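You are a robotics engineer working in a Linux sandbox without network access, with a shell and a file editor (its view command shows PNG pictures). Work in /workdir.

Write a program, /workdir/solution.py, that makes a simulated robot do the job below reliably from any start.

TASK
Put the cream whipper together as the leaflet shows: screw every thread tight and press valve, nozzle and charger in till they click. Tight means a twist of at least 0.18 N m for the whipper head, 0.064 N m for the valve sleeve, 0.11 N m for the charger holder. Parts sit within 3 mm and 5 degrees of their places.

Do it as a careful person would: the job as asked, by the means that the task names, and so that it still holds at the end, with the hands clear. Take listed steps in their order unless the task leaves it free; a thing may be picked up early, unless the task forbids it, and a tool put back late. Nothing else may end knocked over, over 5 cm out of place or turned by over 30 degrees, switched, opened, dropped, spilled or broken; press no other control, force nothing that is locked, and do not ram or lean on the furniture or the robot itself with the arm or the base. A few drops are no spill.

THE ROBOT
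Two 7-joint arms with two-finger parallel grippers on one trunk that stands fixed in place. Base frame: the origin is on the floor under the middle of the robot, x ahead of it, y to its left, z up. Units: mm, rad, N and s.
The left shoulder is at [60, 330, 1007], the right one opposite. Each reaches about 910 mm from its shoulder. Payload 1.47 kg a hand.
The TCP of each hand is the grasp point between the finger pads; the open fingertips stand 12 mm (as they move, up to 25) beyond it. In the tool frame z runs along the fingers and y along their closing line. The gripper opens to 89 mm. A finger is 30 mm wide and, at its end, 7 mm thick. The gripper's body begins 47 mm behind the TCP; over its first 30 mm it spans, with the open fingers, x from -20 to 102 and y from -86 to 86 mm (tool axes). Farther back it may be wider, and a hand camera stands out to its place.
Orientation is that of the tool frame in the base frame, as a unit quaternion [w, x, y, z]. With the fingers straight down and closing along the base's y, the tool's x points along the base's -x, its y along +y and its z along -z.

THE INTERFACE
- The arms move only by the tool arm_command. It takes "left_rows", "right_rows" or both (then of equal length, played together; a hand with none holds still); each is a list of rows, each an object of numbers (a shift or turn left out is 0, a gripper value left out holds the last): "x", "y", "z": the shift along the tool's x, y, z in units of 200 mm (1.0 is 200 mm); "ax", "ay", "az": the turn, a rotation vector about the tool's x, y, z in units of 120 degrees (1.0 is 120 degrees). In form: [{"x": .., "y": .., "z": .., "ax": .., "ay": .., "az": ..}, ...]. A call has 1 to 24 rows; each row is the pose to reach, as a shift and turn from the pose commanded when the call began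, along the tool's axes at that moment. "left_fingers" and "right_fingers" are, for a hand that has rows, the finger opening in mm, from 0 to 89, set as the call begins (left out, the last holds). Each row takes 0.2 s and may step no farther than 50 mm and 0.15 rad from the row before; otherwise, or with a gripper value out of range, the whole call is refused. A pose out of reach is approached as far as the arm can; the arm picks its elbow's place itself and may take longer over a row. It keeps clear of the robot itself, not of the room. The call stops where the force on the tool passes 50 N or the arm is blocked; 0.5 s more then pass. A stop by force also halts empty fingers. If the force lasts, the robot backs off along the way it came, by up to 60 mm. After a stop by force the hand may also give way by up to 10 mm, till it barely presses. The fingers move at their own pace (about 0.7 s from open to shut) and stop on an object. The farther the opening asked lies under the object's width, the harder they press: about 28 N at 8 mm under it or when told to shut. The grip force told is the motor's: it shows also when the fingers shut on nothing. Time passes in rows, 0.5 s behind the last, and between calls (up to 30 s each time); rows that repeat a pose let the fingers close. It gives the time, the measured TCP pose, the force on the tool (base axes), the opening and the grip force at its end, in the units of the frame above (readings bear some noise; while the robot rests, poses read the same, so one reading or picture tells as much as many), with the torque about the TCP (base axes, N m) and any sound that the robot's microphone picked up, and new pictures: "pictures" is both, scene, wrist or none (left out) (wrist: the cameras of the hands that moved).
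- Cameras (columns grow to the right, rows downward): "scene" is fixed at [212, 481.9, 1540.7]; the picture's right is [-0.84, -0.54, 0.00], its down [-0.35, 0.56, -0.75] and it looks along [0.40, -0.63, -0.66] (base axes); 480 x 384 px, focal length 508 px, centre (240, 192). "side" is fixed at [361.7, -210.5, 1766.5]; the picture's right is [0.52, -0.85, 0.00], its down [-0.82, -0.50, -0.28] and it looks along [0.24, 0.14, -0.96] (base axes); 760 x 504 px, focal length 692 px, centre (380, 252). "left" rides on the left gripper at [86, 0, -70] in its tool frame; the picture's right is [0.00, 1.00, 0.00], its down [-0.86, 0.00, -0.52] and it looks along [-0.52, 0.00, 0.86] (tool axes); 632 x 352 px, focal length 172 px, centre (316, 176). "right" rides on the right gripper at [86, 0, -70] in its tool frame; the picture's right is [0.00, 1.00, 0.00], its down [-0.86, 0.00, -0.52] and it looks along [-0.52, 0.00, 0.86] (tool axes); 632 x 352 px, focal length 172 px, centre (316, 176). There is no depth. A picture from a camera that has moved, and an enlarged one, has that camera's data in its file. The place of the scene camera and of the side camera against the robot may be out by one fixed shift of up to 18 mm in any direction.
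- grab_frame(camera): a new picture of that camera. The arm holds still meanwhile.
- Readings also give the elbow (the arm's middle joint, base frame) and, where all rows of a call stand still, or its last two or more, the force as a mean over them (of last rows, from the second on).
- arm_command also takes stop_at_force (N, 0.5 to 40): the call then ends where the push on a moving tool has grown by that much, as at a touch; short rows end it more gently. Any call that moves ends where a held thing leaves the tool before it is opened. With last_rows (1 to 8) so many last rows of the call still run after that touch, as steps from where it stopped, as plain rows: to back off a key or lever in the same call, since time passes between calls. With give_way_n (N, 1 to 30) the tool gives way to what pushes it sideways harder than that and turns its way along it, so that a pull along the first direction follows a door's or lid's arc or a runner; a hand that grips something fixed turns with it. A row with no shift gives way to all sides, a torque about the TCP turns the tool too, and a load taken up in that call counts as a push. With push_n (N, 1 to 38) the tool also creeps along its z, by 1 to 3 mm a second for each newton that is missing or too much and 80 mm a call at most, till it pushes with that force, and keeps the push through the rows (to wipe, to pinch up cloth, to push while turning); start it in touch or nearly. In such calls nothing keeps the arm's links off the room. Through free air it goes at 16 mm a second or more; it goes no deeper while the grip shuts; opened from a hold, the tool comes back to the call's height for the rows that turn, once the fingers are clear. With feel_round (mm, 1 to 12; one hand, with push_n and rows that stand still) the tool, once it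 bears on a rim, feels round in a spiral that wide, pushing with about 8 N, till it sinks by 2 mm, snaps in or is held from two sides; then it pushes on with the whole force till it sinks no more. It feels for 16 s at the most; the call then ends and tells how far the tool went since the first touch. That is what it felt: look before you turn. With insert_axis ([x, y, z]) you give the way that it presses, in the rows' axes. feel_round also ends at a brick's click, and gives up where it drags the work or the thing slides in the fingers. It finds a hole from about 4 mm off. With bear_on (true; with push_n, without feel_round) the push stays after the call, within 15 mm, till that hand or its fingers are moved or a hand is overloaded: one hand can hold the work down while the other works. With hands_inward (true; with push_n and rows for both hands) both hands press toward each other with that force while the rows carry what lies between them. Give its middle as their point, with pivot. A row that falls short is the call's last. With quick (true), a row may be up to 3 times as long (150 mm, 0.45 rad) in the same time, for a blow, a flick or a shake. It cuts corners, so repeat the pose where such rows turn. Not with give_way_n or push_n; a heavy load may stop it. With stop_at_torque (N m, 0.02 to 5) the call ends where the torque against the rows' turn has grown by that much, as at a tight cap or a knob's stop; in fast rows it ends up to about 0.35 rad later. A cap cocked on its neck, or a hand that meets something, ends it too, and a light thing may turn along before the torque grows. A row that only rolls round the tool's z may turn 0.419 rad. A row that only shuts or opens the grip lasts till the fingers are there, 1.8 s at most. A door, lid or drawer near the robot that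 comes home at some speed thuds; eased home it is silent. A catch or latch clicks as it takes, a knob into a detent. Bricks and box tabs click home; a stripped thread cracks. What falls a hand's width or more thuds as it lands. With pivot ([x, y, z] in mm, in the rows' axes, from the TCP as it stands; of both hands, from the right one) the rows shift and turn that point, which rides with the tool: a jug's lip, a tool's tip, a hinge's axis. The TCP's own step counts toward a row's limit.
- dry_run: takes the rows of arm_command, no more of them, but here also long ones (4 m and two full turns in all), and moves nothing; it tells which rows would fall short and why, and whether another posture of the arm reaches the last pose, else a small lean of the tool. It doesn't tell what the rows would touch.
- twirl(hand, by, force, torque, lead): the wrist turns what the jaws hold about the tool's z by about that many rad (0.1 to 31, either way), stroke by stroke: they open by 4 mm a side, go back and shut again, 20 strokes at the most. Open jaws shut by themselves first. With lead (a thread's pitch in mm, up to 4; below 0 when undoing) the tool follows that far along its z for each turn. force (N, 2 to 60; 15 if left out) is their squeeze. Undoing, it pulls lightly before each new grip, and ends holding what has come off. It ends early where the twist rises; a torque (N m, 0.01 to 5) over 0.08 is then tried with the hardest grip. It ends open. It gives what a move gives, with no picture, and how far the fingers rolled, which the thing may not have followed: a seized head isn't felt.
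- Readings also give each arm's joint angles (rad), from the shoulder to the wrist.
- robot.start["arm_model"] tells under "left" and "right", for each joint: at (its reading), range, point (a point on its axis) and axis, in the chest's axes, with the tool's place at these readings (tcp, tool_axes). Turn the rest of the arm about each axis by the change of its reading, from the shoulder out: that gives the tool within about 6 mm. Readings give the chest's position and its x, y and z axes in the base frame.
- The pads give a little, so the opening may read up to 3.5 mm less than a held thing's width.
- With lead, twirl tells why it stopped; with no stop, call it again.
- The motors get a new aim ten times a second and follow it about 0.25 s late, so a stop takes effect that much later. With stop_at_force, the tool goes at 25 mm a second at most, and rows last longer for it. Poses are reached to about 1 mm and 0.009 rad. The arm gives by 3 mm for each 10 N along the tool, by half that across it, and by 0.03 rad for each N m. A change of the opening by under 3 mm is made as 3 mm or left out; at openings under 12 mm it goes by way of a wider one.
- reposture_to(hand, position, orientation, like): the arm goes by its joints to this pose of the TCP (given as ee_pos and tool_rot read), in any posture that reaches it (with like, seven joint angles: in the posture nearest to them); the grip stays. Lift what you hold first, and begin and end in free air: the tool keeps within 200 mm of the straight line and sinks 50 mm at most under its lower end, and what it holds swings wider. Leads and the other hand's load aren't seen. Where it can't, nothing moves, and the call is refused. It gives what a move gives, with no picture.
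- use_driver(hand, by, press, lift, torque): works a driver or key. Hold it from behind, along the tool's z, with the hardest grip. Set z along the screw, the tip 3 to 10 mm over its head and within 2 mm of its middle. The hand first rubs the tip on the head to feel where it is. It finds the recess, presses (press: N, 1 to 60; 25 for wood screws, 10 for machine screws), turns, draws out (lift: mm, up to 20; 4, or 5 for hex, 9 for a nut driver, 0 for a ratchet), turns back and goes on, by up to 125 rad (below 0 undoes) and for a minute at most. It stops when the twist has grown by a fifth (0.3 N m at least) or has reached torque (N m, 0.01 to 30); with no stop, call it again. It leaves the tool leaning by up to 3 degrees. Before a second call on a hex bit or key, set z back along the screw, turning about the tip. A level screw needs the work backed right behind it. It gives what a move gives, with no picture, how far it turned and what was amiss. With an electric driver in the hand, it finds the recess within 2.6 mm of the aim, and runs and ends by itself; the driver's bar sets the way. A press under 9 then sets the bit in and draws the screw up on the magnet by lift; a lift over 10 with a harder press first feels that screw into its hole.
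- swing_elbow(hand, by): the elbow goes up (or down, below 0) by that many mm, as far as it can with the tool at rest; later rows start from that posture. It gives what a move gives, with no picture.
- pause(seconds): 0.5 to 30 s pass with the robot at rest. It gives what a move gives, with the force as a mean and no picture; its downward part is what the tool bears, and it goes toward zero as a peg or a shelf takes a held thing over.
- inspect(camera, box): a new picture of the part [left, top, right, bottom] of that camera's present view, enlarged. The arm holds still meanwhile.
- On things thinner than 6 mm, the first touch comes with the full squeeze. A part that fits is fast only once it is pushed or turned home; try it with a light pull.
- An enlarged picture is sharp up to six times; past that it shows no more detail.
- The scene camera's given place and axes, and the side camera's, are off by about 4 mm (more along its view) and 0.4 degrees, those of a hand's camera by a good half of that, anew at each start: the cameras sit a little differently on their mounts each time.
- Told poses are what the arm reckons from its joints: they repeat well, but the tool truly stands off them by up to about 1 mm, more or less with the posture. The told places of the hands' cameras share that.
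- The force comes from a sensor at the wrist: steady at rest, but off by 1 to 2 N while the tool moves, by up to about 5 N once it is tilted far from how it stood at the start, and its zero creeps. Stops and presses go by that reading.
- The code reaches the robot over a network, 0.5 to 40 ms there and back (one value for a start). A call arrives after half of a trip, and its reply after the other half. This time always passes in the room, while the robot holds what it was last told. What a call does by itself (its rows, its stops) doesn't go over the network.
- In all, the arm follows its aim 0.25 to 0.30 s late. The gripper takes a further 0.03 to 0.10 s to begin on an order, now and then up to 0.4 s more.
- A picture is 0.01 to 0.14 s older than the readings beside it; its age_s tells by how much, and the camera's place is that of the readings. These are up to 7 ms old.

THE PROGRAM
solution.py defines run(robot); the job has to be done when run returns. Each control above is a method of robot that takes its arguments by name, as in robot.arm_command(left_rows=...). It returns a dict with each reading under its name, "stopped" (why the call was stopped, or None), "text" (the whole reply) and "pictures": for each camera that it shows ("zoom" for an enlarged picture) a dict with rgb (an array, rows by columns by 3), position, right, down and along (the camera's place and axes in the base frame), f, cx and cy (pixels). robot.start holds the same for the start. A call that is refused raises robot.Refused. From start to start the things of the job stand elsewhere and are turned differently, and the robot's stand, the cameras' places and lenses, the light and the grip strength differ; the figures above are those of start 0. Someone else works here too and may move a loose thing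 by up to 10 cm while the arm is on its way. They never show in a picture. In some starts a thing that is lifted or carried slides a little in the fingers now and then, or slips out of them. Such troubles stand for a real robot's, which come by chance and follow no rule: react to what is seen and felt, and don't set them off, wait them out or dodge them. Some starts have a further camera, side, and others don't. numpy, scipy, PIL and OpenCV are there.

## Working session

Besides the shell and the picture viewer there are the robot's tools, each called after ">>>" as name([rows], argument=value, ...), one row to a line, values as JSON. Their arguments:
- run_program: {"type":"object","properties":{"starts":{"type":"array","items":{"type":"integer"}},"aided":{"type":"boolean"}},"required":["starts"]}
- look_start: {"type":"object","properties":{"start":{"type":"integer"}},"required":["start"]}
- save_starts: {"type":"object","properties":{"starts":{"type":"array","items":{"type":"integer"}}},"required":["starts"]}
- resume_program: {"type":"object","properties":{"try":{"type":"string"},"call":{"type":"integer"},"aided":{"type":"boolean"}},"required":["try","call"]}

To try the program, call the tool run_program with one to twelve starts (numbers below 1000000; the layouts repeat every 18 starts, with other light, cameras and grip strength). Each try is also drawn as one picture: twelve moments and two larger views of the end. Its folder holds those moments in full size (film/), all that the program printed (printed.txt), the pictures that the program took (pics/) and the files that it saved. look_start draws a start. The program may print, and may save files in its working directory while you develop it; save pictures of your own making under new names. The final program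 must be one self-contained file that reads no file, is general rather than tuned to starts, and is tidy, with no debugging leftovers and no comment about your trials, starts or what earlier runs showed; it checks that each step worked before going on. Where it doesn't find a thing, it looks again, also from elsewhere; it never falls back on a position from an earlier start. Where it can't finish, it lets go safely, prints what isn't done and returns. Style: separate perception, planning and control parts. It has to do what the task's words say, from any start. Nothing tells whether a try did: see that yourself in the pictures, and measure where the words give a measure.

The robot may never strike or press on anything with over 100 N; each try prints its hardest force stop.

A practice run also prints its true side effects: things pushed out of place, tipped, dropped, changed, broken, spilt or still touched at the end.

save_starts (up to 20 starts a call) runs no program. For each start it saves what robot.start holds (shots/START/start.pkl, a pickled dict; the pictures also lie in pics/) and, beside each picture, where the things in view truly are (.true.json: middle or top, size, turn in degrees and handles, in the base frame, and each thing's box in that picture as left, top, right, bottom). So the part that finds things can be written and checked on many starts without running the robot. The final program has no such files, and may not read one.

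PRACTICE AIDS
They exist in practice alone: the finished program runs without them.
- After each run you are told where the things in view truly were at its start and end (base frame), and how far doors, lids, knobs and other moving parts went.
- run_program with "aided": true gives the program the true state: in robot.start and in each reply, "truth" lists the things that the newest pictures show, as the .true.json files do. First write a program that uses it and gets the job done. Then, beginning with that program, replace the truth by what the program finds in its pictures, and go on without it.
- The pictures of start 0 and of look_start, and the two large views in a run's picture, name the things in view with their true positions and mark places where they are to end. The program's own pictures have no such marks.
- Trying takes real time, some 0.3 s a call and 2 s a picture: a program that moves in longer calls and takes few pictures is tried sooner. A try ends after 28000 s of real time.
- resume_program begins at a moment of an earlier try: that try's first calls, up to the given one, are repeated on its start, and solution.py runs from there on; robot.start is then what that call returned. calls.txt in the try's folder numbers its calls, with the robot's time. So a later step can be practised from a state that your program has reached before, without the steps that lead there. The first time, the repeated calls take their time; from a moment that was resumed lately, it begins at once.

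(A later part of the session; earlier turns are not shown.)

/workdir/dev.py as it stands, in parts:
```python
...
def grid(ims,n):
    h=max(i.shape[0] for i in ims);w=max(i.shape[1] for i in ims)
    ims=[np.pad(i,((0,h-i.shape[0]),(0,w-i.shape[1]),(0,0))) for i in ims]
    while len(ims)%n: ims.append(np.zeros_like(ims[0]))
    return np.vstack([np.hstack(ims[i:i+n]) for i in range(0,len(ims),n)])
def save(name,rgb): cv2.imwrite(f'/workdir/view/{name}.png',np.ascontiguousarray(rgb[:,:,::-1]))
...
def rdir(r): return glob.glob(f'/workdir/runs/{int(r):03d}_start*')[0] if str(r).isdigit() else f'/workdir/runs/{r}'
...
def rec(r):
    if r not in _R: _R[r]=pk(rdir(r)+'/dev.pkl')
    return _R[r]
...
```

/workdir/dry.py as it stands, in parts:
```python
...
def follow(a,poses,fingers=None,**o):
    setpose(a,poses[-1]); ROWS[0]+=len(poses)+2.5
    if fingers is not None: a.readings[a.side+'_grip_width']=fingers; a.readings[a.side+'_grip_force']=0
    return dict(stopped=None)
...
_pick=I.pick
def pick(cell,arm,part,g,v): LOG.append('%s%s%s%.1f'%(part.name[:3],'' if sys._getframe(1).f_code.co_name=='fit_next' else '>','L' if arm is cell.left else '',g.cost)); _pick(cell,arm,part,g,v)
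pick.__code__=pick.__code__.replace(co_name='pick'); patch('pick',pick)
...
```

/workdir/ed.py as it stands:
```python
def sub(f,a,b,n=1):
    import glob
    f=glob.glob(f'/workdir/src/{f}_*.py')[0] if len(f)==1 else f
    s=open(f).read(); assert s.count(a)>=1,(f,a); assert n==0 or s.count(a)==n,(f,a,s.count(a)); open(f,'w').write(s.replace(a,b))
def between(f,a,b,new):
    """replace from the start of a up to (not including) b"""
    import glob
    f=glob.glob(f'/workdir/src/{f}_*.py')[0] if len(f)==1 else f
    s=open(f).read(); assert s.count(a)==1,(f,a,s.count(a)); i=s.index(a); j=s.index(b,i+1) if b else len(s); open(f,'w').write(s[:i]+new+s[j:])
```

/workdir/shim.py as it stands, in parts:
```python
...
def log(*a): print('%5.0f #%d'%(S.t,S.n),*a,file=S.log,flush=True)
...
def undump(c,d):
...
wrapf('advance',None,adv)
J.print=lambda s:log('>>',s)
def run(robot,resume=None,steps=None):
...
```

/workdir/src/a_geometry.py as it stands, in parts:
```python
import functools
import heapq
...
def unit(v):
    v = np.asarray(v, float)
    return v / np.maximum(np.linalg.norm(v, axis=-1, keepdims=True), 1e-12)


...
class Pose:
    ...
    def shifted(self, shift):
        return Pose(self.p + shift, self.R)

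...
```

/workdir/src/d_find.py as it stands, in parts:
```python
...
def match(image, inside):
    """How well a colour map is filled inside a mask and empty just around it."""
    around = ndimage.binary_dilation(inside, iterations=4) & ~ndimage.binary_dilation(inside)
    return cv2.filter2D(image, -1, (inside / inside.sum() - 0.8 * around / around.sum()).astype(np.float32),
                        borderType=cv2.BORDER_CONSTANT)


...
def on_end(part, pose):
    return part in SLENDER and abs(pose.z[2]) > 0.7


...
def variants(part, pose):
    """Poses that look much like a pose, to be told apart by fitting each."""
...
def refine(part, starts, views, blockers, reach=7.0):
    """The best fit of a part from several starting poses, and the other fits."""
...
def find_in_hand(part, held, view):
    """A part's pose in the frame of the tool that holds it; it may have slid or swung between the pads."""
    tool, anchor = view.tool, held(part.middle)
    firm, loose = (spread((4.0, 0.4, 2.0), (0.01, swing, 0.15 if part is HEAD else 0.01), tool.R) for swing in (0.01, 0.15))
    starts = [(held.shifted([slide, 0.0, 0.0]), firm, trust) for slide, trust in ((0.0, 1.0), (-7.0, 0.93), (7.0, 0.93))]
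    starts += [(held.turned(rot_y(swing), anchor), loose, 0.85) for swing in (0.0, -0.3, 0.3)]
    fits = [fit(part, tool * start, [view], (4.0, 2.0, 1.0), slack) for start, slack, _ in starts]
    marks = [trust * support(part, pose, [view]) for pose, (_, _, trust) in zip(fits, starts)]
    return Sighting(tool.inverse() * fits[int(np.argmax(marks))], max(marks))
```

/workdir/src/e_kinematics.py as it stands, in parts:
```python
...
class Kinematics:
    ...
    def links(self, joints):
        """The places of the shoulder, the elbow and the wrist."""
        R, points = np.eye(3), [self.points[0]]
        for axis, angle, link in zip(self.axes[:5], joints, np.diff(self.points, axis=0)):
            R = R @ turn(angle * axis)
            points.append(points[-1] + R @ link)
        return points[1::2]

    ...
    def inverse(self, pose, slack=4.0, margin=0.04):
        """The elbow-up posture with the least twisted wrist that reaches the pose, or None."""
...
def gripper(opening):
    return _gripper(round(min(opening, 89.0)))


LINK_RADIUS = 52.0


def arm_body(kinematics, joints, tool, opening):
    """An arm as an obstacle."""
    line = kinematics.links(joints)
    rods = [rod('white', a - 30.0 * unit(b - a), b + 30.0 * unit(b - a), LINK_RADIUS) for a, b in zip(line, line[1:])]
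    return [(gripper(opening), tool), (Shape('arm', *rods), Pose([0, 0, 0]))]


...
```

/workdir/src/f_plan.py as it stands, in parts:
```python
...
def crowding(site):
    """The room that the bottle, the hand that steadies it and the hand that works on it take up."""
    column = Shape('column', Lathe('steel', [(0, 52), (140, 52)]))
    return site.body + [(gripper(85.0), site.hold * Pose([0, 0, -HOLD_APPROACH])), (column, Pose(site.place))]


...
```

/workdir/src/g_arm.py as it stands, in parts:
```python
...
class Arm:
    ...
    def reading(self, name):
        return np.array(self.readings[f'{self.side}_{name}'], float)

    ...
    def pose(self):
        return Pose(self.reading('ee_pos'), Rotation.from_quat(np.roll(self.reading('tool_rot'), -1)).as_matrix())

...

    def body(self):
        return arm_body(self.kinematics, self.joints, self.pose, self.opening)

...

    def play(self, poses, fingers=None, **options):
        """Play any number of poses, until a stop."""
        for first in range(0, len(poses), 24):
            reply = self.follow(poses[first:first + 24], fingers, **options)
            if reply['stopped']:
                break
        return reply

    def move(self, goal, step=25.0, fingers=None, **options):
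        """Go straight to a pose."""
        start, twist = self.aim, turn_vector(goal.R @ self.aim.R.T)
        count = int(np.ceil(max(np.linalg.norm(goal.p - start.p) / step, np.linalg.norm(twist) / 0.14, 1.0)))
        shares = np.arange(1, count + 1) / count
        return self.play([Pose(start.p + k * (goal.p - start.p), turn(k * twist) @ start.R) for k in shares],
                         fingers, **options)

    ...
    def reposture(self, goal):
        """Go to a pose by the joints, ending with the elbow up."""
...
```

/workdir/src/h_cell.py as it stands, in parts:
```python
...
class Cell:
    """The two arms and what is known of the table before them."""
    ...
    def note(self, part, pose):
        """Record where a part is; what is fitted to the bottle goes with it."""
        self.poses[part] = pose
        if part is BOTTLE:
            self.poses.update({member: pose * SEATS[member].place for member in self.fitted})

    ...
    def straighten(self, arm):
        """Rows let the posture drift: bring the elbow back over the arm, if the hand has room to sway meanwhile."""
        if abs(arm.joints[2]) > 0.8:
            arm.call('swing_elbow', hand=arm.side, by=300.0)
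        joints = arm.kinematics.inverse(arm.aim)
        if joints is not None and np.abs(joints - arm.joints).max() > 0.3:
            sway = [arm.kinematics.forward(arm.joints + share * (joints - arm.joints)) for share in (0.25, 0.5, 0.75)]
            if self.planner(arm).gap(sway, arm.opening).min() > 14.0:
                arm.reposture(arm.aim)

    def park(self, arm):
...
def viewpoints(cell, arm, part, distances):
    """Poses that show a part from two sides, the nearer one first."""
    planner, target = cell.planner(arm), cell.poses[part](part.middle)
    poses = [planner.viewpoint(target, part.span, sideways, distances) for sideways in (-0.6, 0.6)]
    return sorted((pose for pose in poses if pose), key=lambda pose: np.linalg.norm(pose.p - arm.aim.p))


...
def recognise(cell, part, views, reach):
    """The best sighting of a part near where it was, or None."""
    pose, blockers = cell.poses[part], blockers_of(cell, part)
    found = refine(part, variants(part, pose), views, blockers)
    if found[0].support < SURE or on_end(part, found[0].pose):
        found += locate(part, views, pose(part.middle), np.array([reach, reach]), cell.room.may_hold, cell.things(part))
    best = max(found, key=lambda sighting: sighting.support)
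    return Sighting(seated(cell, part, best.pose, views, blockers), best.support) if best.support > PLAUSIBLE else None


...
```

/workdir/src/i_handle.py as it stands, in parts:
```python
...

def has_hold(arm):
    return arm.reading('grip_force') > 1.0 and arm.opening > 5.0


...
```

```bash
cd /workdir; cat > lg.py <<'E'
"""compact log: python lg.py RUN [start] [all|from n]"""
import sys,glob,re
r=int(sys.argv[1]); s=sys.argv[2] if len(sys.argv)>2 else '*'
for d in sorted(glob.glob(f'/workdir/runs/{r:03d}_start{s}'),key=lambda d:int(d.split('start')[-1])):
    L=open(d+'/log.txt').read().split('\n'); print('==',d.split('/')[-1])
    if len(sys.argv)>3:
        a=int(sys.argv[3]); b=int(sys.argv[4]) if len(sys.argv)>4 else 10**6
        for l in L:
            m=re.match(r'\s*\d+ #(\d+) (.*)',l)
            if m and a<=int(m[1])<=b and m[2]!='-': print(m[1],re.sub(r'\s+',' ',m[2])[:170])
            elif not m and l: print(l[:170])
        continue
    out=[];seen={}
    for l in L:
        m=re.match(r'\s*\d+ #(\d+) (.*)',l)
        if not m:
            if l: out.append('\n'+l[:150])
            continue
        n,t=m[1],re.sub(r'\s+',' ',m[2]).strip(); w=t.split()
        if w[0]=='PICK': out.append(f'{w[2][:3]}{"L" if w[1]=="left" else ""}{w[3][4:]}')
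        elif w[0]=='PUT': out.append('>')
        elif 'is fitted' in t: out.append(f'[{w[2].upper()} #{n}]')
        elif w[0] in('>>','STOP','CRASH','END','PRESS','stroke','SURVEY','STEADY') or (w[0]=='heard' and 'snap' not in t) or t.startswith('lower False') or 'NONE' in t or t.startswith('route None'):
            k=t[:40]; seen[k]=seen.get(k,0)+1
            if seen[k]<3: out.append(f'<#{n} {t.replace(">> Setback: ","!")[:110]}>')
    print(' '.join(out))
E
python lg.py 34
```

```text
== 034_start0
<#0 SURVEY> bot0.0 > valL0.3 > sle1.2 > nozL0.2 > <#149 STEADY> <#166 !the hand fell short of its goal.> <#172 !the hand fell short of its goal.> <#293 >> Not fitted: seal, head, valve, sleeve, nozzle, charger, holder.> <#293 END real 493s cpu 38s>
== 034_start1
<#0 SURVEY> bot0.0 > sea0.0 > val0.0 > sleL1.1 > chaL1.5 > <#168 STEADY> <#184 !the hand fell short of its goal.> <#190 !the hand fell short of its goal.> <#311 >> Not fitted: seal, head, valve, sleeve, nozzle, charger, holder.> <#311 END real 539s cpu 41s>
== 034_start2
<#0 SURVEY> <#58 see charger NONE [56, 58]> bot0.0 > noz1.5 > chaL1.3 > holL2.8 > <#161 STEADY> <#179 !the hand fell short of its goal.> <#184 !the hand fell short of its goal.> sea0.0 <#200 STOP stopped in row 6 (right hand): the held thing left the tool ['travel', 'put_on', 'fit_next']> <#200 !stopped in row 6 (right hand): the held thing left the tool.> > sea0.0 <#228 PRESS seal> [SEAL #238] hea0.1 <#250 STOP stopped in row 3 (right hand): the held thing left the tool ['go', 'pick', 'fit_next']> <#250 !stopped in row 3 (right hand): the held thing left the tool.> <#251 STOP stopped in row 2 (right hand): the held thing left the tool ['go', 'get_clear', 'recover']> <#251 !stopped in row 2 (right hand): the held thing left the tool.> hea0.2 <#331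 stroke 0.61 True 347> [HEAD #337] val0.1 [VALVE #365] sle0.4 <#440 stroke 0.47 True 83 90 90 133> <#453 !the sleeve cannot be grasped.> <#458 !the sleeve cannot be grasped.> <#531 >> Not fitted: sleeve, nozzle, charger, holder.> <#531 END real 1210s cpu 251s>
== 034_start4
<#0 SURVEY> <#33 see holder NONE [30, 33]> hol1.2 > bot0.0 > hea0.4 > noz0.3 > <#146 STEADY> sea0.0 [SEAL #181] <#185 !reposture_to was refused: it found no way there; nothing moved.> <#187 !reposture_to was refused: it found no way there; nothing moved.> <#232 >> Not fitted: head, valve, sleeve, nozzle, charger, holder.> <#232 END real 294s cpu 35s>
```

```bash
cd /workdir; tr() { awk -v a=$2 -v b=$3 '$1>=a && $1<=b' runs/$1/trace.txt | cut -c1-${4:-150}; }; tr 034_start0 153 174; echo; tr 034_start4 178 187
```

```text
153 208.8 r repos reposture<straighten<travel p[ 490.8 -435.8  925.6] b-0 l17 dq0.01 F[ 0.1 -0.2  0.1] Tz0.000 w34.0/0.0   
155 212.0 r arm_c travel<steady_bottle<lay_out p[ 588.1 -538.2  945.7] b51 l37 dq0.21 F[ 0.  -0.6  0.4] Tz0.040 w34.0/0.0   
156 213.2 l arm_c grip<spread<steady_bottle p[ 329.8  330.  1119.7] b0 l11 dq0.01 F[ 0.1 -0.4 -0.1] Tz0.010 w84.4/0.1   
157 216.7 l repos reposture<steady_bottle<lay_out p[ 434.1 -214.3 1024.6] b140 l68 dq0.06 F[ 0.2 -1.9 -1. ] Tz0.150 w84.4/0.1   
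158 218.1 l arm_c go<steady_bottle<lay_out p[ 434.9 -214.   944.6] b140 l68 dq0.07 F[ 0.2 -1.7 -1.2] Tz0.150 w84.4/0.1   
159 219.6 l arm_c go<steady_bottle<lay_out p[ 515.8 -283.2  902. ] b140 l68 dq0.01 F[ 0.1 -1.8 -0.9] Tz0.160 w84.4/0.1   
161 224.1 l arm_c touch<steady_bottle<lay_out p[ 568.9 -328.2  874.6] b140 l68 dq0.27 F[ 0.4 -1.6 -1.4] Tz0.130 w84.4/0.0   
162 225.2 l arm_c grip<steady_bottle<lay_out p[ 569.2 -328.   874.4] b140 l68 dq0.25 F[ 1.2 -1.1  0.1] Tz0.180 w61.6/28.3   
163 230.7 r arm_c travel<examine<fit_next p[473.8 -71.8 948. ] b-19 l0 dq0.31 F[ 0.  -0.3  0.1] Tz0.000 w34.0/0.2   
164 231.8 r repos reposture<straighten<travel p[473.9 -71.7 948.1] b-19 l0 dq0.12 F[-0.1  0.  -0.2] Tz0.000 w34.0/0.0   
166 235.4 r arm_c travel<examine<fit_next p[389.  -10.7 889.9] b29 l0 dq1.63 F[-0.1  0.   0. ] Tz0.000 w34.0/0.2   
167 236.6 r arm_c recover<run<run p[389.4 -10.4 937.9] b29 l0 dq1.73 F[ 0.   0.1 -0.4] Tz-0.010 w34.0/0.1   
168 240.2 r repos reposture<recover<run p[ 330.1 -399.4 1119.1] b0 l11 dq0.01 F[ 0.1 -0.1  0. ] Tz0.000 w34.0/0.0   
169 243.5 r arm_c travel<examine<fit_next p[473.5 -71.5 947.7] b-19 l0 dq0.72 F[-0.1 -0.1  0.4] Tz0.000 w34.0/0.1   
170 245.1 r repos reposture<straighten<travel p[473.4 -71.5 947.8] b-19 l0 dq0.02 F[-0.3  0.1 -0.1] Tz-0.010 w34.0/0.0   
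172 248.5 r arm_c travel<examine<fit_next p[394.1 -13.9 893.3] b25 l0 dq1.51 F[-0.2  0.3  0.2] Tz0.000 w34.0/0.2   
173 249.7 r arm_c recover<run<run p[394.9 -14.7 946.2] b25 l0 dq1.67 F[-0.1  0.2 -0.1] Tz-0.010 w34.0/0.1   
174 252.3 r repos reposture<recover<run p[ 329.8 -400.1 1119.2] b0 l11 dq0.01 F[-0.2 -0.4  0.2] Tz0.010 w34.0/0.1   

178 241.0 r arm_c travel<examine<fit_next p[ 500.4 -299.5 1012.8] b51 l0 dq0.04 F[-0.3  0.1 -0.4] Tz0.000 w54.0/0.1   
180 243.3 r arm_c travel<examine<fit_next p[ 491.2 -436.9  991.3] b-1 l17 dq0.10 F[-0.2  0.6 -0.9] Tz-0.030 w54.0/0.0   
182 248.0 r arm_c travel<examine<fit_next p[ 642.5 -216.9  883.1] b77 l17 dq0.07 F[ 0.  -0.2 -0.5] Tz0.010 w54.0/0.1   
184 252.3 r arm_c travel<examine<fit_next p[465.3 -21.2 883.3] b26 l17 dq0.84 F[ 0.2  0.3 -0.6] Tz-0.010 w54.0/0.1   
185 253.1 r swing straighten<travel<examine p[465.2 -21.1 883.2] b26 l17 dq0.84 F[ 0.2  0.5 -0.4] Tz-0.020 w54.0/0.1   
186 253.9 r arm_c travel<examine<fit_next p[466.1 -22.1 881.9] b26 l17 dq0.84 F[ 0.   0.4 -0.6] Tz-0.030 w54.0/0.1   
187 254.7 r swing straighten<travel<examine p[466.  -21.9 882.1] b26 l17 dq0.84 F[ 0.1  0.5 -0.7] Tz-0.040 w54.0/0.1   
```

```bash
cd /workdir; python lg.py 34 2 185 460
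```

```text
== 034_start2
190  see seal at [ 491.8 -155.8 785. ] tilt0 az-3 ERR[ 0.8 0.2 -0. ] t0 s0.95 [187, 190]
190 PICK right seal cost0.0 open55 lean0
195  confirm seal at [ 491.6 -155.9 785. ] tilt0 az-3 ERR[0.6 0.1 0. ] t0
199  holds w26.6 f2.5
200  STOP stopped in row 6 (right hand): the held thing left the tool ['travel', 'put_on', 'fit_next']
200 >> Setback: stopped in row 6 (right hand): the held thing left the tool.
200 PUT [ 598.5 -231.5 785. ]
209  see seal at [ 598. -230.8 785. ] tilt0 az-89 ERR[ 0. -0.8 0. ] t0 s0.96 [207, 209]
209 PICK right seal cost0.0 open55 lean0
213  confirm seal at [ 598.3 -230.9 785. ] tilt0 az-89 ERR[ 0.3 -0.9 0. ] t0
217  holds w27.4 f3.4
219  whipper s0.59 bottle at [ 529.1 -379.7 847.5] tilt0 az0 ERR[ 0.1 0.3 -0.5] t0
220  inhand s0.54 seal at [ 480. -420.4 935. ] tilt0 az-54 ERR[-2. -1.4 -2. ] t0 moved [-2.2 0. 1.6] 0.1deg 220
222  lower True off [ 0.1 -0.8 1.9]
228  see seal at [ 529.8 -378.3 916.4] tilt13 az-58 ERR[-0.2 0.7 -0.6] t12 s0.96 [226, 228]
228  whipper s0.63 bottle at [ 528.4 -379.8 847.5] tilt0 az0 ERR[-0.6 0.2 -0.5] t0
228 PRESS seal
238  see seal at [ 528.8 -379.4 912.8] tilt2 az-58 ERR[-0.2 0.6 -0.2] t0 s0.96 [236, 238]
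238  whipper s0.61 bottle at [ 528.7 -379.7 847.5] tilt0 az0 ERR[-0.3 0.3 0.5] t0
238 >> The seal is fitted.
243  see head at [611.2 -6.4 810. ] tilt0 az126 ERR[-0.8 -0.4 -0. ] t0 dyaw2 s0.75 [241, 243]
243 PICK right head cost0.1 open69 lean0
246  confirm head at [611.8 -6.5 810. ] tilt0 az125 ERR[-0.2 -0.5 -0. ] t0 dyaw1
250  STOP stopped in row 3 (right hand): the held thing left the tool ['go', 'pick', 'fit_next']
250 >> Setback: stopped in row 3 (right hand): the held thing left the tool.
251  STOP stopped in row 2 (right hand): the held thing left the tool ['go', 'get_clear', 'recover']
251 >> Setback: stopped in row 2 (right hand): the held thing left the tool.
256  see head at [611.8 -6. 811.1] tilt3 az121 ERR[-0.2 1. 1.1] t0 dyaw-0 s0.73 [254, 256]
256 PICK right head cost0.2 open69 lean3
259  confirm head at [612.1 -8.1 810. ] tilt0 az123 ERR[ 0.1 -1.1 -0. ] t0 dyaw2
263  holds w56.2 f23.0
266  whipper s0.76 bottle at [ 528.6 -380. 847.5] tilt0 az0 ERR[-0.4 -0. -0.5] t0
267  inhand s0.66 head at [ 586.8 -413.5 954.8] tilt0 az-89 ERR[-0.2 -0.5 -0.2] t1 dyaw-1 moved [-0.5 -0.1 -0.1] 0.3deg 267
269  lower True off [ 0.4 -0.1 9.1]
276  see head at [ 536.8 -378.7 928.3] tilt3 az-86 ERR[-1.2 0.3 -0.7] t0 dyaw-0 s0.75 [274, 276]
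276  whipper s0.47 bottle at [ 528.3 -379.7 847.5] tilt0 az0 ERR[-0.7 0.3 0.5] t0
276 SCREW head
331  stroke 0.61 True 347
331  turned 3.03
337  see head at [ 536.6 -380.3 919.1] tilt2 az-93 ERR[-1.4 0.7 -0.9] t0 dyaw-0 s0.75 [335, 337]
337  whipper s0.45 bottle at [ 528.4 -380.4 847.5] tilt0 az0 ERR[-0.6 -0.4 -0.5] t0
337 >> The head is fitted.
342  see valve at [466.1 182. 786.7] tilt90 az-10 ERR[ 0.1 0. -0.3] t90 s0.99 [339, 342]
342 PICK right valve cost0.1 open27 lean0
345  confirm valve at [466. 182. 786.7] tilt90 az-10 ERR[ 0. 0. -0.3] t90
349  holds w13.3 f21.3
352  whipper s0.33 head at [ 537.3 -380.4 920. ] tilt0 az-93 ERR[ 0.3 -0.4 0. ] t0 dyaw-0
353  inhand s0.56 valve at [ 524.3 -453.5 964.3] tilt0 az102 ERR[ 0.3 0.5 -1.7] t4 moved [-1.7 0. -0. ] 0.0deg 353
356  heard snap in ['push', 'lower', 'put_on']
356  lower True off [ 0. 0.2 -3.3]
365  see valve at [ 528.7 -363.7 940.5] tilt2 az102 ERR[-0.3 0.3 -0.5] t2 s0.98 [362, 365]
365  whipper s0.63 head at [ 536.9 -379.1 920. ] tilt0 az-92 ERR[-0.1 0.9 0. ] t0 dyaw1
365 >> The valve is fitted.
369  see sleeve at [671. -84.6 791. ] tilt90 az61 ERR[-0. -0.6 -0. ] t90 s0.67 [367, 369]
369 PICK right sleeve cost0.4 open30 lean0
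372  confirm sleeve at [670.7 -84.2 791. ] tilt90 az62 ERR[-0.3 -0.2 -0. ] t90
376  holds w21.8 f20.4
379  whipper s0.22 head at [ 537.1 -378.5 920. ] tilt0 az-93 ERR[0.1 1.5 0. ] t0 dyaw-0
380  inhand s0.57 sleeve at [ 525.6 -451.7 983.8] tilt0 az28 ERR[-0.4 1.3 -2.2] t0 moved [-2.4 -0. 0.7] 0.1deg 380
382  lower True off [0.1 0.3 2.6]
391  see sleeve at [ 528. -363. 951.1] tilt2 az27 ERR[-1. -0. 0.1] t0 s0.61 [388, 391]
391  whipper s0.62 head at [ 536.8 -378.6 920. ] tilt0 az-90 ERR[-0.2 1.4 0. ] t0 dyaw2
391 SCREW sleeve
440  stroke 0.47 True 83 90 90 133
440  turned 3.01
448  see sleeve at [ 528.4 -362.8 937.3] tilt179 az12 ERR[-0.6 0.2 -8.7] t0 s0.68 [445, 448]
448  whipper s0.63 head at [ 536.9 -378.5 920. ] tilt0 az-90 ERR[-0.1 0.5 0. ] t0 dyaw2
453 >> Setback: the sleeve cannot be grasped.
458  see sleeve at [ 528.5 -362.9 936.6] tilt179 az111 ERR[-0.5 0.1 -9.4] t0 s0.76 [455, 458]
458 >> Setback: the sleeve cannot be grasped.
```

```bash
cd /workdir; cat >> dev.py <<'E'
def cell_at(r,n):
    """Cell rebuilt from a saved state"""
    import shim,h_cell
    st=rec(r)['states']; n=max(k for k in st if k<=n); d=st[n]
    class R: start=d['readings']
    c=h_cell.Cell(R); shim.undump(c,d); c.T=d['T']; shim.S.log=sys.stdout; return c
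def film(r,ks,n=3,f=0.5):
    fs=sorted(glob.glob(rdir(r)+'/film/*.png')); save('a',grid([cv2.resize(cv2.imread(fs[k])[:,:,::-1],None,fx=f,fy=f,interpolation=cv2.INTER_AREA) for k in ks],n))
E
ls runs/034_start0/film; python - <<'E'
from dev import *
from j_job import *
np.set_printoptions(precision=2,suppress=True,linewidth=200)
def segd(a,b,c,d):
    s=np.linspace(0,1,30)[:,None]; A=a+s*(b-a); B=c+s*(d-c); return np.linalg.norm(A[:,None]-B[None],axis=-1).min()
for r,n,part in(('034_start0',162,SEAL),('034_start1',181,SEAL),('034_start2',175,SEAL),('034_start4',181,HEAD),('032_start3',331,VALVE)):
    c=cell_at(r,n); L=c.left.kinematics.links(c.left.joints)+[c.left.pose.p]
    print(r,'left links',[p.round() for p in L],c.left.joints,c.poses[part](part.middle))
    for v in viewpoints(c,c.right,part,(200.0, 245.0, 300.0, 370.0, 450.0)):
        q=c.right.kinematics.inverse(v); R=c.right.kinematics.links(q)+[v.p]
        print('  ',v.p.round(),q,[p.round() for p in R[1:3]],np.array([[segd(*R[i:i+2],*L[j:j+2]) for j in range(3)] for i in range(3)]).round().tolist())
E
```

```text
00_0s.png
01_38s.png
02_62s.png
03_86s.png
04_114s.png
05_146s.png
06_177s.png
07_220s.png
08_275s.png
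09_345s.png
10_430s.png
11_511s.png
034_start0 left links [array([  60.,  330., 1007.]), array([ 184.,   67., 1071.]), array([ 350., -195.,  906.]), array([ 569., -328.,  874.])] [ 1.2  1.2 -0.2  1.1  0.9 -0.4  2.6] [487.7 -59.6 785. ]
   [474. -72. 948.] [0.6 0.1 0.  2.  0.  1.1 0.9] [array([ 124., -290., 1295.]), array([ 409., -112., 1195.])] [[396.0, 324.0, 336.0], [308.0, 253.0, 306.0], [300.0, 167.0, 176.0]]
   [382.  -5. 886.] [0.8 0.1 0.  2.2 0.  0.9 0.2] [array([ 110., -280., 1296.]), array([ 329.,  -59., 1133.])] [[393.0, 325.0, 336.0], [202.0, 151.0, 265.0], [194.0, 96.0, 182.0]]
034_start1 left links [array([  60.,  330., 1007.]), array([ 201.,   73., 1058.]), array([ 390., -182.,  908.]), array([ 618., -298.,  874.])] [ 1.1  1.2 -0.2  1.   1.  -0.3  2.6] [ 597.8 -101.3  795. ]
   [ 582. -111.  958.] [0.4 0.3 0.  1.6 0.  1.2 0.9] [array([ 193., -274., 1267.]), array([ 512., -140., 1205.])] [[389.0, 336.0, 365.0], [365.0, 292.0, 315.0], [397.0, 210.0, 165.0]]
   [511.  -5. 858.] [ 0.8  0.4  0.   2.  -0.9  0.8  2. ] [array([ 164., -220., 1263.]), array([ 368.,   -6., 1073.])] [[355.0, 324.0, 365.0], [181.0, 117.0, 242.0], [185.0, 119.0, 191.0]]
034_start2 left links [array([  60.,  330., 1007.]), array([-128.,  329., 1238.]), array([ 206.,  329., 1346.]), array([ 330.,  330., 1120.])] [-0.  -0.9  0.   2.3  0.   1.5 -0. ] [ 491.1 -155.7  785. ]
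   [373. -94. 863.] [ 0.7 -0.2  0.   2.7 -0.2  0.4  0.5] [array([  44., -342., 1304.]), array([ 258., -177., 1079.])] [[660.0, 670.0, 692.0], [549.0, 574.0, 514.0], [532.0, 574.0, 488.0]]
   [ 449. -283.  863.] [ 0.1 -0.2  0.   2.7  0.2  0.4 -0.5] [array([  40., -332., 1304.]), array([ 308., -303., 1079.])] [[660.0, 661.0, 683.0], [678.0, 657.0, 634.0], [683.0, 693.0, 634.0]]
034_start4 left links [array([  60.,  330., 1007.]), array([ 188.,   69., 1071.]), array([ 348., -197.,  908.]), array([ 569., -327.,  874.])] [ 1.1  1.2 -0.1  1.1  0.9 -0.4  2.5] [587.9 -75.9 804. ]
   [ 642. -216.  882.] [ 0.1  0.4  0.   1.8  0.4  0.9 -1.5] [array([ 228., -312., 1252.]), array([ 550., -278., 1116.])] [[397.0, 306.0, 320.0], [418.0, 285.0, 237.0], [504.0, 269.0, 125.0]]
   [466. -21. 882.] [ 0.7  0.1  0.   2.3 -0.1  0.5  0.3] [array([ 120., -283., 1295.]), array([ 349., -105., 1097.])] [[397.0, 323.0, 333.0], [239.0, 139.0, 210.0], [238.0, 116.0, 168.0]]
032_start3 left links [array([  60.,  330., 1007.]), array([ 198.,   71., 1056.]), array([ 390., -183.,  908.]), array([ 618., -299.,  874.])] [ 1.1  1.2 -0.3  1.   1.  -0.3  2.6] [594.4 -14.5 798. ]
   [542. -56. 896.] [ 0.6  0.2  0.   2.  -0.4  0.7  1.2] [array([ 162., -262., 1279.]), array([ 424.,  -87., 1124.])] [[386.0, 340.0, 370.0], [277.0, 191.0, 239.0], [283.0, 161.0, 170.0]]
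   [468.  29. 876.] [ 0.7  0.2  0.   2.2 -0.1  0.5  0.3] [array([ 140., -258., 1285.]), array([ 357.,  -63., 1091.])] [[388.0, 345.0, 373.0], [210.0, 126.0, 221.0], [210.0, 106.0, 184.0]]
```

```bash
cd /workdir; cat > tr.sh <<'E'
awk -v a=$2 -v b=$3 '$1>=a && $1<=b' runs/$(printf %03d ${1%%:*})_start${1##*:}/trace.txt | sed -E 's/ +/ /g; s/\[ /[/g; s/arm_c //' | cut -c1-${4:-170}
E
chmod +x tr.sh; ./tr.sh 34:2 196 203; ./tr.sh 34:2 247 253;  ./tr.sh 34:2 268 332 | cut -c1-150 | sed -n '1,22p;50,70p'
```

```text
196 293.2 r go<pick<fit_next p[491.8 -155.9 844.2] b22 l0 dq0.02 F[0.2 0. 0.2] Tz0.000 w54.8/0.1 
197 296.4 r touch<pick<fit_next p[491.9 -156.1 807.6] b22 l0 dq0.02 F[0.1 -0.1 0.1] Tz-0.010 w54.8/0.0 
198 297.4 r grip<pick<fit_next p[491.9 -156. 807.9] b22 l0 dq0.02 F[-0.2 0.3 0.9] Tz0.000 w27.4/3.0 
199 298.5 r go<pick<fit_next p[491.5 -156.2 831.8] b22 l0 dq0.02 F[0.1 -0.1 0.1] Tz-0.010 w26.6/2.5 
200 301.6 r travel<put_on<fit_next p[585.9 -239.4 830.9] b22 l0 dq0.04 F[0.4 -0.7 -0.1] Tz0.000 w26.6/2.8 the held thing left the tool 
201 304.5 r travel<put_down<recover p[598.1 -232.2 832.5] b-65 l0 dq0.27 F[0.1 0. -0.1] Tz-0.010 w26.6/2.8 
202 307.5 r touch<put_down<recover p[598.4 -231.2 811.5] b-65 l0 dq0.26 F[-0.2 -0.3 0.6] Tz0.000 w26.6/3.3 the force on the tool changed by as much as was asked 
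203 308.7 r grip<let_go<put_down p[598.3 -231.2 811.4] b-65 l0 dq0.26 F[0. -0.1 0. ] Tz0.000 w54.0/0.0 
247 372.1 r go<pick<fit_next p[618.8 -1.1 857. ] b60 l0 dq0.13 F[-0.1 -0.1 0.1] Tz-0.010 w69.2/0.2 
248 375.3 r touch<pick<fit_next p[619. -0.6 820. ] b60 l0 dq0.13 F[0. -0.1 0. ] Tz0.000 w69.2/0.1 
249 376.5 r grip<pick<fit_next p[619. -0.5 820.1] b60 l0 dq0.13 F[0.1 0. 0.2] Tz0.000 w57.0/24.2 
250 378.0 r go<pick<fit_next p[619. -0.9 844.2] b60 l0 dq0.13 F[0.2 -0.3 0.1] Tz-0.010 w45.9/0.1 the held thing left the tool 
251 378.6 r go<get_clear<recover p[619.1 -0.6 852.2] b60 l0 dq0.13 F[0. -0.2 0.3] Tz-0.010 w45.9/0.0 the held thing left the tool 
252 380.6 r go<get_clear<recover p[618.7 -0.9 903. ] b60 l0 dq0.14 F[-0.1 0. 0. ] Tz0.000 w45.9/0.1 
253 382.5 r travel<examine<fit_next p[491.8 42.6 872.6] b30 l17 dq0.07 F[0. -0.1 0.3] Tz0.000 w45.9/0.0 
268 404.5 r go<put_on<fit_next p[528.6 -380. 955.9] b148 l3 dq0.36 F[0.1 0. -0.9] Tz0.000 w56.2/22.9 
269 408.0 r touch<lower<put_on p[529.2 -380.1 940.2] b148 l3 dq0.35 F[0. -0.3 0.6] Tz-0.010 w56.2/24.2 the force on the tool changed by as much as was
270 409.0 r grip<let_go<put_on p[529.2 -380.1 940.1] b148 l3 dq0.35 F[-0.1 0. 0.2] Tz0.000 w67.7/0.0 
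271 410.5 r go<let_go<put_on p[530.9 -380.9 985.8] b148 l3 dq0.35 F[0.2 0. 0.1] Tz0.000 w67.7/0.0 
272 413.9 r travel<examine<fit_next p[454.2 -336.5 1023. ] b46 l0 dq0.51 F[-0.1 -0.1 0. ] Tz0.000 w67.7/0.1 
273 415.2 r repos reposture<straighten<travel p[453.8 -336.4 1023.4] b46 l0 dq0.00 F[-0.1 -0.1 0.2] Tz0.000 w67.7/0.1 
275 417.6 r travel<examine<fit_next p[431.5 -472.8 1002. ] b-6 l17 dq0.13 F[-0.3 -0.2 -0.1] Tz0.010 w67.7/0.0 
277 419.9 r grip<spread<screw p[431.8 -472.6 1001.8] b-6 l17 dq0.13 F[0. 0. 0.1] Tz0.000 w88.8/0.0 
278 421.9 r travel<screw<fit_next p[528.5 -379.8 983.8] b31 l0 dq0.01 F[-0.1 -0.2 -0.1] Tz0.000 w88.8/0.0 
279 422.9 r pause twist<tw<screw p[528.3 -379.5 983.6] b31 l0 dq0.01 F[-0.1 -0.3 0.1] Tz0.000 w88.8/0.1 
280 423.9 r pause twist<tw<screw p[528.3 -379.5 983.6] b31 l0 dq0.01 F[-0.1 -0.2 0. ] Tz0.000 w88.8/0.0 
281 424.9 r pause twist<tw<screw p[528.3 -379.5 983.6] b31 l0 dq0.01 F[0. -0.2 0.1] Tz0.000 w88.8/0.0 
282 425.7 r go<screw<fit_next p[528.5 -379.5 968.8] b31 l0 dq0.01 F[-0.1 0.3 -0.2] Tz0.000 w88.8/0.1 
283 427.9 r touch<screw<fit_next p[528.2 -379.3 938.5] b31 l0 dq0.01 F[0. -0.1 0.2] Tz0.010 w88.8/0.0 
284 429.1 r grip<stroke<screw p[528.2 -379.8 938.7] b31 l0 dq0.01 F[0.2 -1.5 0.6] Tz0.000 w57.0/24.2 
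285 432.2 r stroke<screw<fit_next p[528.5 -380.3 937.4] b242 l0 dq0.06 F[0.3 0. 0.1] Tz0.010 w57.0/23.8 
286 433.4 r grip<screw<fit_next p[528.5 -380.3 937.5] b242 l0 dq0.06 F[-0.1 0.1 0.1] Tz0.010 w88.8/0.1 
287 434.2 r go<screw<fit_next p[527.7 -379.9 949.3] b242 l0 dq0.06 F[-0.2 0. -0.3] Tz0.000 w88.8/0.1 
288 436.4 r screw<fit_next<advance p[528.2 -379.9 949. ] b63 l0 dq0.03 F[0.3 0.2 0. ] Tz-0.010 w88.8/0.0 
289 437.1 r go<screw<fit_next p[528.3 -379.7 948.8] b63 l0 dq0.03 F[-0.2 0. 0.1] Tz0.000 w88.8/0.0 
290 438.3 r touch<screw<fit_next p[528.2 -379.6 937.3] b63 l0 dq0.03 F[-0.2 0. 0. ] Tz0.000 w88.8/0.0 
291 439.5 r grip<stroke<screw p[528.4 -379.9 937.5] b63 l0 dq0.03 F[0.8 -0.8 0.1] Tz0.010 w57.0/23.6 
319 483.4 r grip<stroke<screw p[528.5 -379.8 932.2] b63 l0 dq0.08 F[0.8 -0.6 0.6] Tz0.020 w56.2/23.7 
320 487.1 r stroke<screw<fit_next p[528.2 -380. 930.9] b239 l0 dq0.13 F[1.8 -2.5 0.1] Tz-0.020 w56.2/23.5 
321 488.3 r grip<screw<fit_next p[528.1 -379.5 930.9] b239 l0 dq0.13 F[0.1 -0.2 0. ] Tz0.000 w88.8/0.0 
322 489.1 r go<screw<fit_next p[528.2 -379.5 942.5] b239 l0 dq0.13 F[0.1 0.1 -0.1] Tz-0.010 w88.8/0.0 
323 491.4 r screw<fit_next<advance p[528.4 -379.5 942.9] b57 l0 dq0.08 F[0.1 -0.1 -0.2] Tz0.000 w88.8/0.1 
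324 492.2 r go<screw<fit_next p[528.3 -379.6 943.9] b57 l0 dq0.08 F[0. -0.1 -0.2] Tz0.000 w88.8/0.0 
325 493.4 r touch<screw<fit_next p[528. -379.5 932.1] b57 l0 dq0.08 F[0.1 0.1 0.1] Tz-0.010 w88.8/0.0 
326 494.6 r grip<stroke<screw p[528.3 -379.8 932.4] b57 l0 dq0.08 F[1.1 -1. -0.1] Tz-0.020 w57.0/23.4 
327 495.9 r stroke<screw<fit_next p[528. -379.5 932. ] b24 l0 dq0.09 F[-0.7 1.9 -0.2] Tz-0.290 w57.0/23.8 the torque grew by the amount asked 
328 496.8 r stroke<screw<fit_next p[528.6 -381.4 931.8] b23 l0 dq0.09 F[0.4 -2.6 -0.1] Tz0.450 w57.0/23.8 
329 497.8 r pause twist<tw<stroke p[528.6 -381.2 931.7] b22 l0 dq0.09 F[0. -2.4 0.2] Tz0.420 w57.0/23.8 
330 498.8 r pause twist<tw<stroke p[528.4 -380.9 931.8] b22 l0 dq0.09 F[-0.4 -2.4 0.2] Tz0.350 w57.0/24.2 
331 499.9 r pause twist<tw<stroke p[528.2 -380.9 931.9] b22 l0 dq0.09 F[-0.4 -2.5 0.3] Tz0.270 w57.0/23.4 
332 501.0 r grip<screw<fit_next p[528.3 -380.6 931.8] b21 l0 dq0.09 F[0.1 -0.1 -0.1] Tz-0.010 w88.8/0.1 
```

```bash
cd /workdir; python - <<'E'
from ed import *
sub('e','''LINK_RADIUS = 52.0
''','''LINK_RADIUS = 52.0
ARM_BERTH = 102.0
''')
sub('e','''    """An arm as an obstacle."""''','''    """An arm as an obstacle, with the berth that the robot wants round its links."""''')
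sub('e',"rods = [rod('white', a - 30.0 * unit(b - a), b + 30.0 * unit(b - a), LINK_RADIUS) for","rods = [rod('white', a - 40.0 * unit(b - a), b + 40.0 * unit(b - a), ARM_BERTH) for")
sub('f',"return site.body + [(gripper(85.0)","return site.body[:1] + [(gripper(85.0)")
between('g','    def play(','    def move(','''    def play(self, poses, fingers=None, **options):
        """Play any number of poses, until a stop; a load that has only slid in the fingers is carried on."""
        alarms = 0
        while True:
            batch = poses[:24]
            reply, done = self.follow(batch, fingers, **options), len(batch)
            if 'left the tool' in str(reply['stopped']) and (self.has_hold() or not self.load) and alarms < 5:
                gaps = [np.linalg.norm(pose.p - self.aim.p) + 150.0 * np.linalg.norm(pose.R - self.aim.R) for pose in batch]
                done, alarms = int(np.argmin(gaps)), alarms + 1
            elif reply['stopped'] or done == len(poses):
                return reply
            poses = poses[done:]

''')
sub('g','''    def body(self):''','''    def has_hold(self):
        return self.reading('grip_force') > 1.0 and self.opening > 5.0

    def body(self):''')
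between('i','def has_hold','def pick','')
sub('i','has_hold(arm)','arm.has_hold()'); sub('j','has_hold(arm)','arm.has_hold()')
sub('h','''    found = refine(part, variants(part, pose), views, blockers)
    if found[0].support < SURE or on_end(part, found[0].pose):
''','''    mounted = part in SLENDER and pose.p[2] > TABLE + BOTTLE.length
    found = refine(part, [pose] if mounted else variants(part, pose), views, blockers)
    if found[0].support < SURE or (on_end(part, found[0].pose) and not mounted):
''')
sub('h','''                arm.reposture(arm.aim)
''','''                with contextlib.suppress(Setback):
                    arm.reposture(arm.aim)
''')
sub('a','import functools','import contextlib\nimport functools')
sub('d','''    starts = [(held.shifted([slide, 0.0, 0.0]), firm, trust) for slide, trust in ((0.0, 1.0), (-7.0, 0.93), (7.0, 0.93))]
''','''    starts = [(held, firm, 1.0)] + [(held.shifted(slide), firm, 0.93) for slide in ([-7, 0, 0], [7, 0, 0], [0, 0, 5])]
''')
sub('shim.py',"J.print=lambda s:log('>>',s)","""SB=[]
def pr(s):
    log('>>',s); SB.append(s)
    if len(SB)>=4 and len(set(SB[-4:]))==1: raise KeyboardInterrupt
J.print=pr""")
E
(OMP_NUM_THREADS=1 python dry.py 0 1 2 3 4 5 6 7 8 > /tmp/d1.txt 2>&1 &) ; OMP_NUM_THREADS=1 python dry.py 9 10 11 12 13 14 15 16 17; sleep 15; cat /tmp/d1.txt
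```

```text
9 bot>0.0 hea>0.0 val>L0.1 noz>0.7 sea1.5 hea0.0 val0.1 sle0.5 noz0.0 cha0.2 hol0.2 | 20s route 11s sim 363s
10 bot>0.0 sle>0.9 noz>L1.4 cha>L0.4 sea0.0 hea0.2 val0.8 sle0.2 noz0.1 cha0.0 hol0.3 | 27s route 18s sim 368s
11 bot>0.0 val>0.5 sle>L0.1 noz>L0.1 cha>0.9 sea0.5 [route 5 12s [486.   6. 831.]->[ 536. -372.  958.] seal] hea0.5 val0.1 sle0.1 noz0.1 cha0.0 hol1.5 | 45s route 37s sim 400s
12 bot>0.5 sea>L0.0 val>0.1 sle>0.1 noz>2.4 cha>L1.1 hol>0.1 sea0.0 hea0.0 val1.3 sle0.0 noz0.0 cha0.0 hol0.0 | 33s route 19s sim 425s
13 hol>0.1 bot>0.0 hea>L0.0 val>0.1 sle>0.1 noz>L0.1 cha>2.0 sea0.0 hea0.0 val0.1 sle0.0 noz0.0 cha0.1 hol0.1 | 50s route 38s sim 437s
14 bot>0.0 hea>0.5 val>0.5 noz>L0.1 cha>L0.0 sea1.4 hea0.0 val0.1 sle1.7 noz0.2 cha0.9 hol1.3 | 23s route 13s sim 385s
15 bot>0.0 val>0.0 noz>0.1 cha>0.2 hol>0.1 sea1.5 hea0.4 val0.2 sle0.9 noz0.1 cha0.9 hol0.2 | 31s route 21s sim 372s
16 bot>0.0 sea>0.0 cha>L0.0 cha>0.1 hol>0.1 sea0.0 hea1.1 val0.1 sle0.3 noz1.7 cha0.1 hol0.1 | 35s route 17s sim 371s
17 bot>0.0 hea>L0.1 val>L0.0 sle>L1.2 sea0.5 hea0.0 val0.2 sle0.1 noz0.2 cha0.0 hol1.2 | 35s route 26s sim 365s
0 bot>0.0 val>L1.0 sle>L1.1 noz>L0.1 hol>L1.1 sea0.5 hea0.3 val0.1 sle0.3 noz0.0 cha0.1 hol1.2 | 35s route 23s sim 407s
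1 bot>0.0 sea>0.0 val>0.0 sle>L1.1 noz>0.0 cha>1.5 hol>L0.7 hol>0.0 sea0.0 hea0.1 val0.0 sle1.1 noz0.1 cha0.1 hol0.1 | 42s route 23s sim 452s
2 bot>0.0 val>0.1 noz>1.9 cha>0.1 hol>L3.1 sea0.0 hea0.1 val0.1 sle0.4 noz0.1 cha0.1 hol0.3 | 25s route 14s sim 386s
3 bot>0.0 val>0.0 sle>L0.4 noz>1.2 cha>2.5 sea0.0 hea0.0 val0.4 sle0.1 noz0.0 cha0.1 hol1.2 | 30s route 18s sim 371s
4 bot>0.0 hea>0.4 noz>0.3 hol>0.1 sea0.0 hea0.0 val0.3 sle0.3 noz0.0 cha0.2 hol0.0 | 21s route 11s sim 331s
5 bot>0.0 val>L0.0 noz>1.5 hol>L0.0 sea0.0 hea0.0 val1.3 sle0.1 noz0.1 cha0.3 hol0.0 | 32s route 24s sim 358s
6 bot>0.0 hea>0.4 val>L2.0 noz>L0.0 cha>L0.1 cha>0.1 hol>L0.1 hol>0.1 sea0.0 hea0.0 val0.2 sle0.4 [route 3 14s [690. -17. 832.]->[ 620. -395.  992.] sleeve] noz0.1 cha0.0 hol0.1 | 72s route 54s sim 460s
7 bot>0.0 val>L3.5 sle>0.1 noz>L2.3 cha>L1.4 hol>L2.3 sea1.4 hea0.0 val0.1 sle0.3 noz0.1 cha0.1 hol0.0 | 51s route 38s sim 441s
```

```bash
cd /workdir; cat /tmp/d1.txt | tail -2; cat solution.py
```

```text
7 bot>0.0 val>L3.5 sle>0.1 noz>L2.3 cha>L1.4 hol>L2.3 sea1.4 hea0.0 val0.1 sle0.3 noz0.1 cha0.1 hol0.0 | 51s route 38s sim 441s
8 bot>0.0 val>L0.4 val>0.1 <Not fitted: seal, head, valve, sleeve, nozzle, charger, holder.> | 125s route 5s sim 1460s
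import sys; sys.path[:0]=['/workdir']
import shim
def run(robot): shim.run(robot)
```

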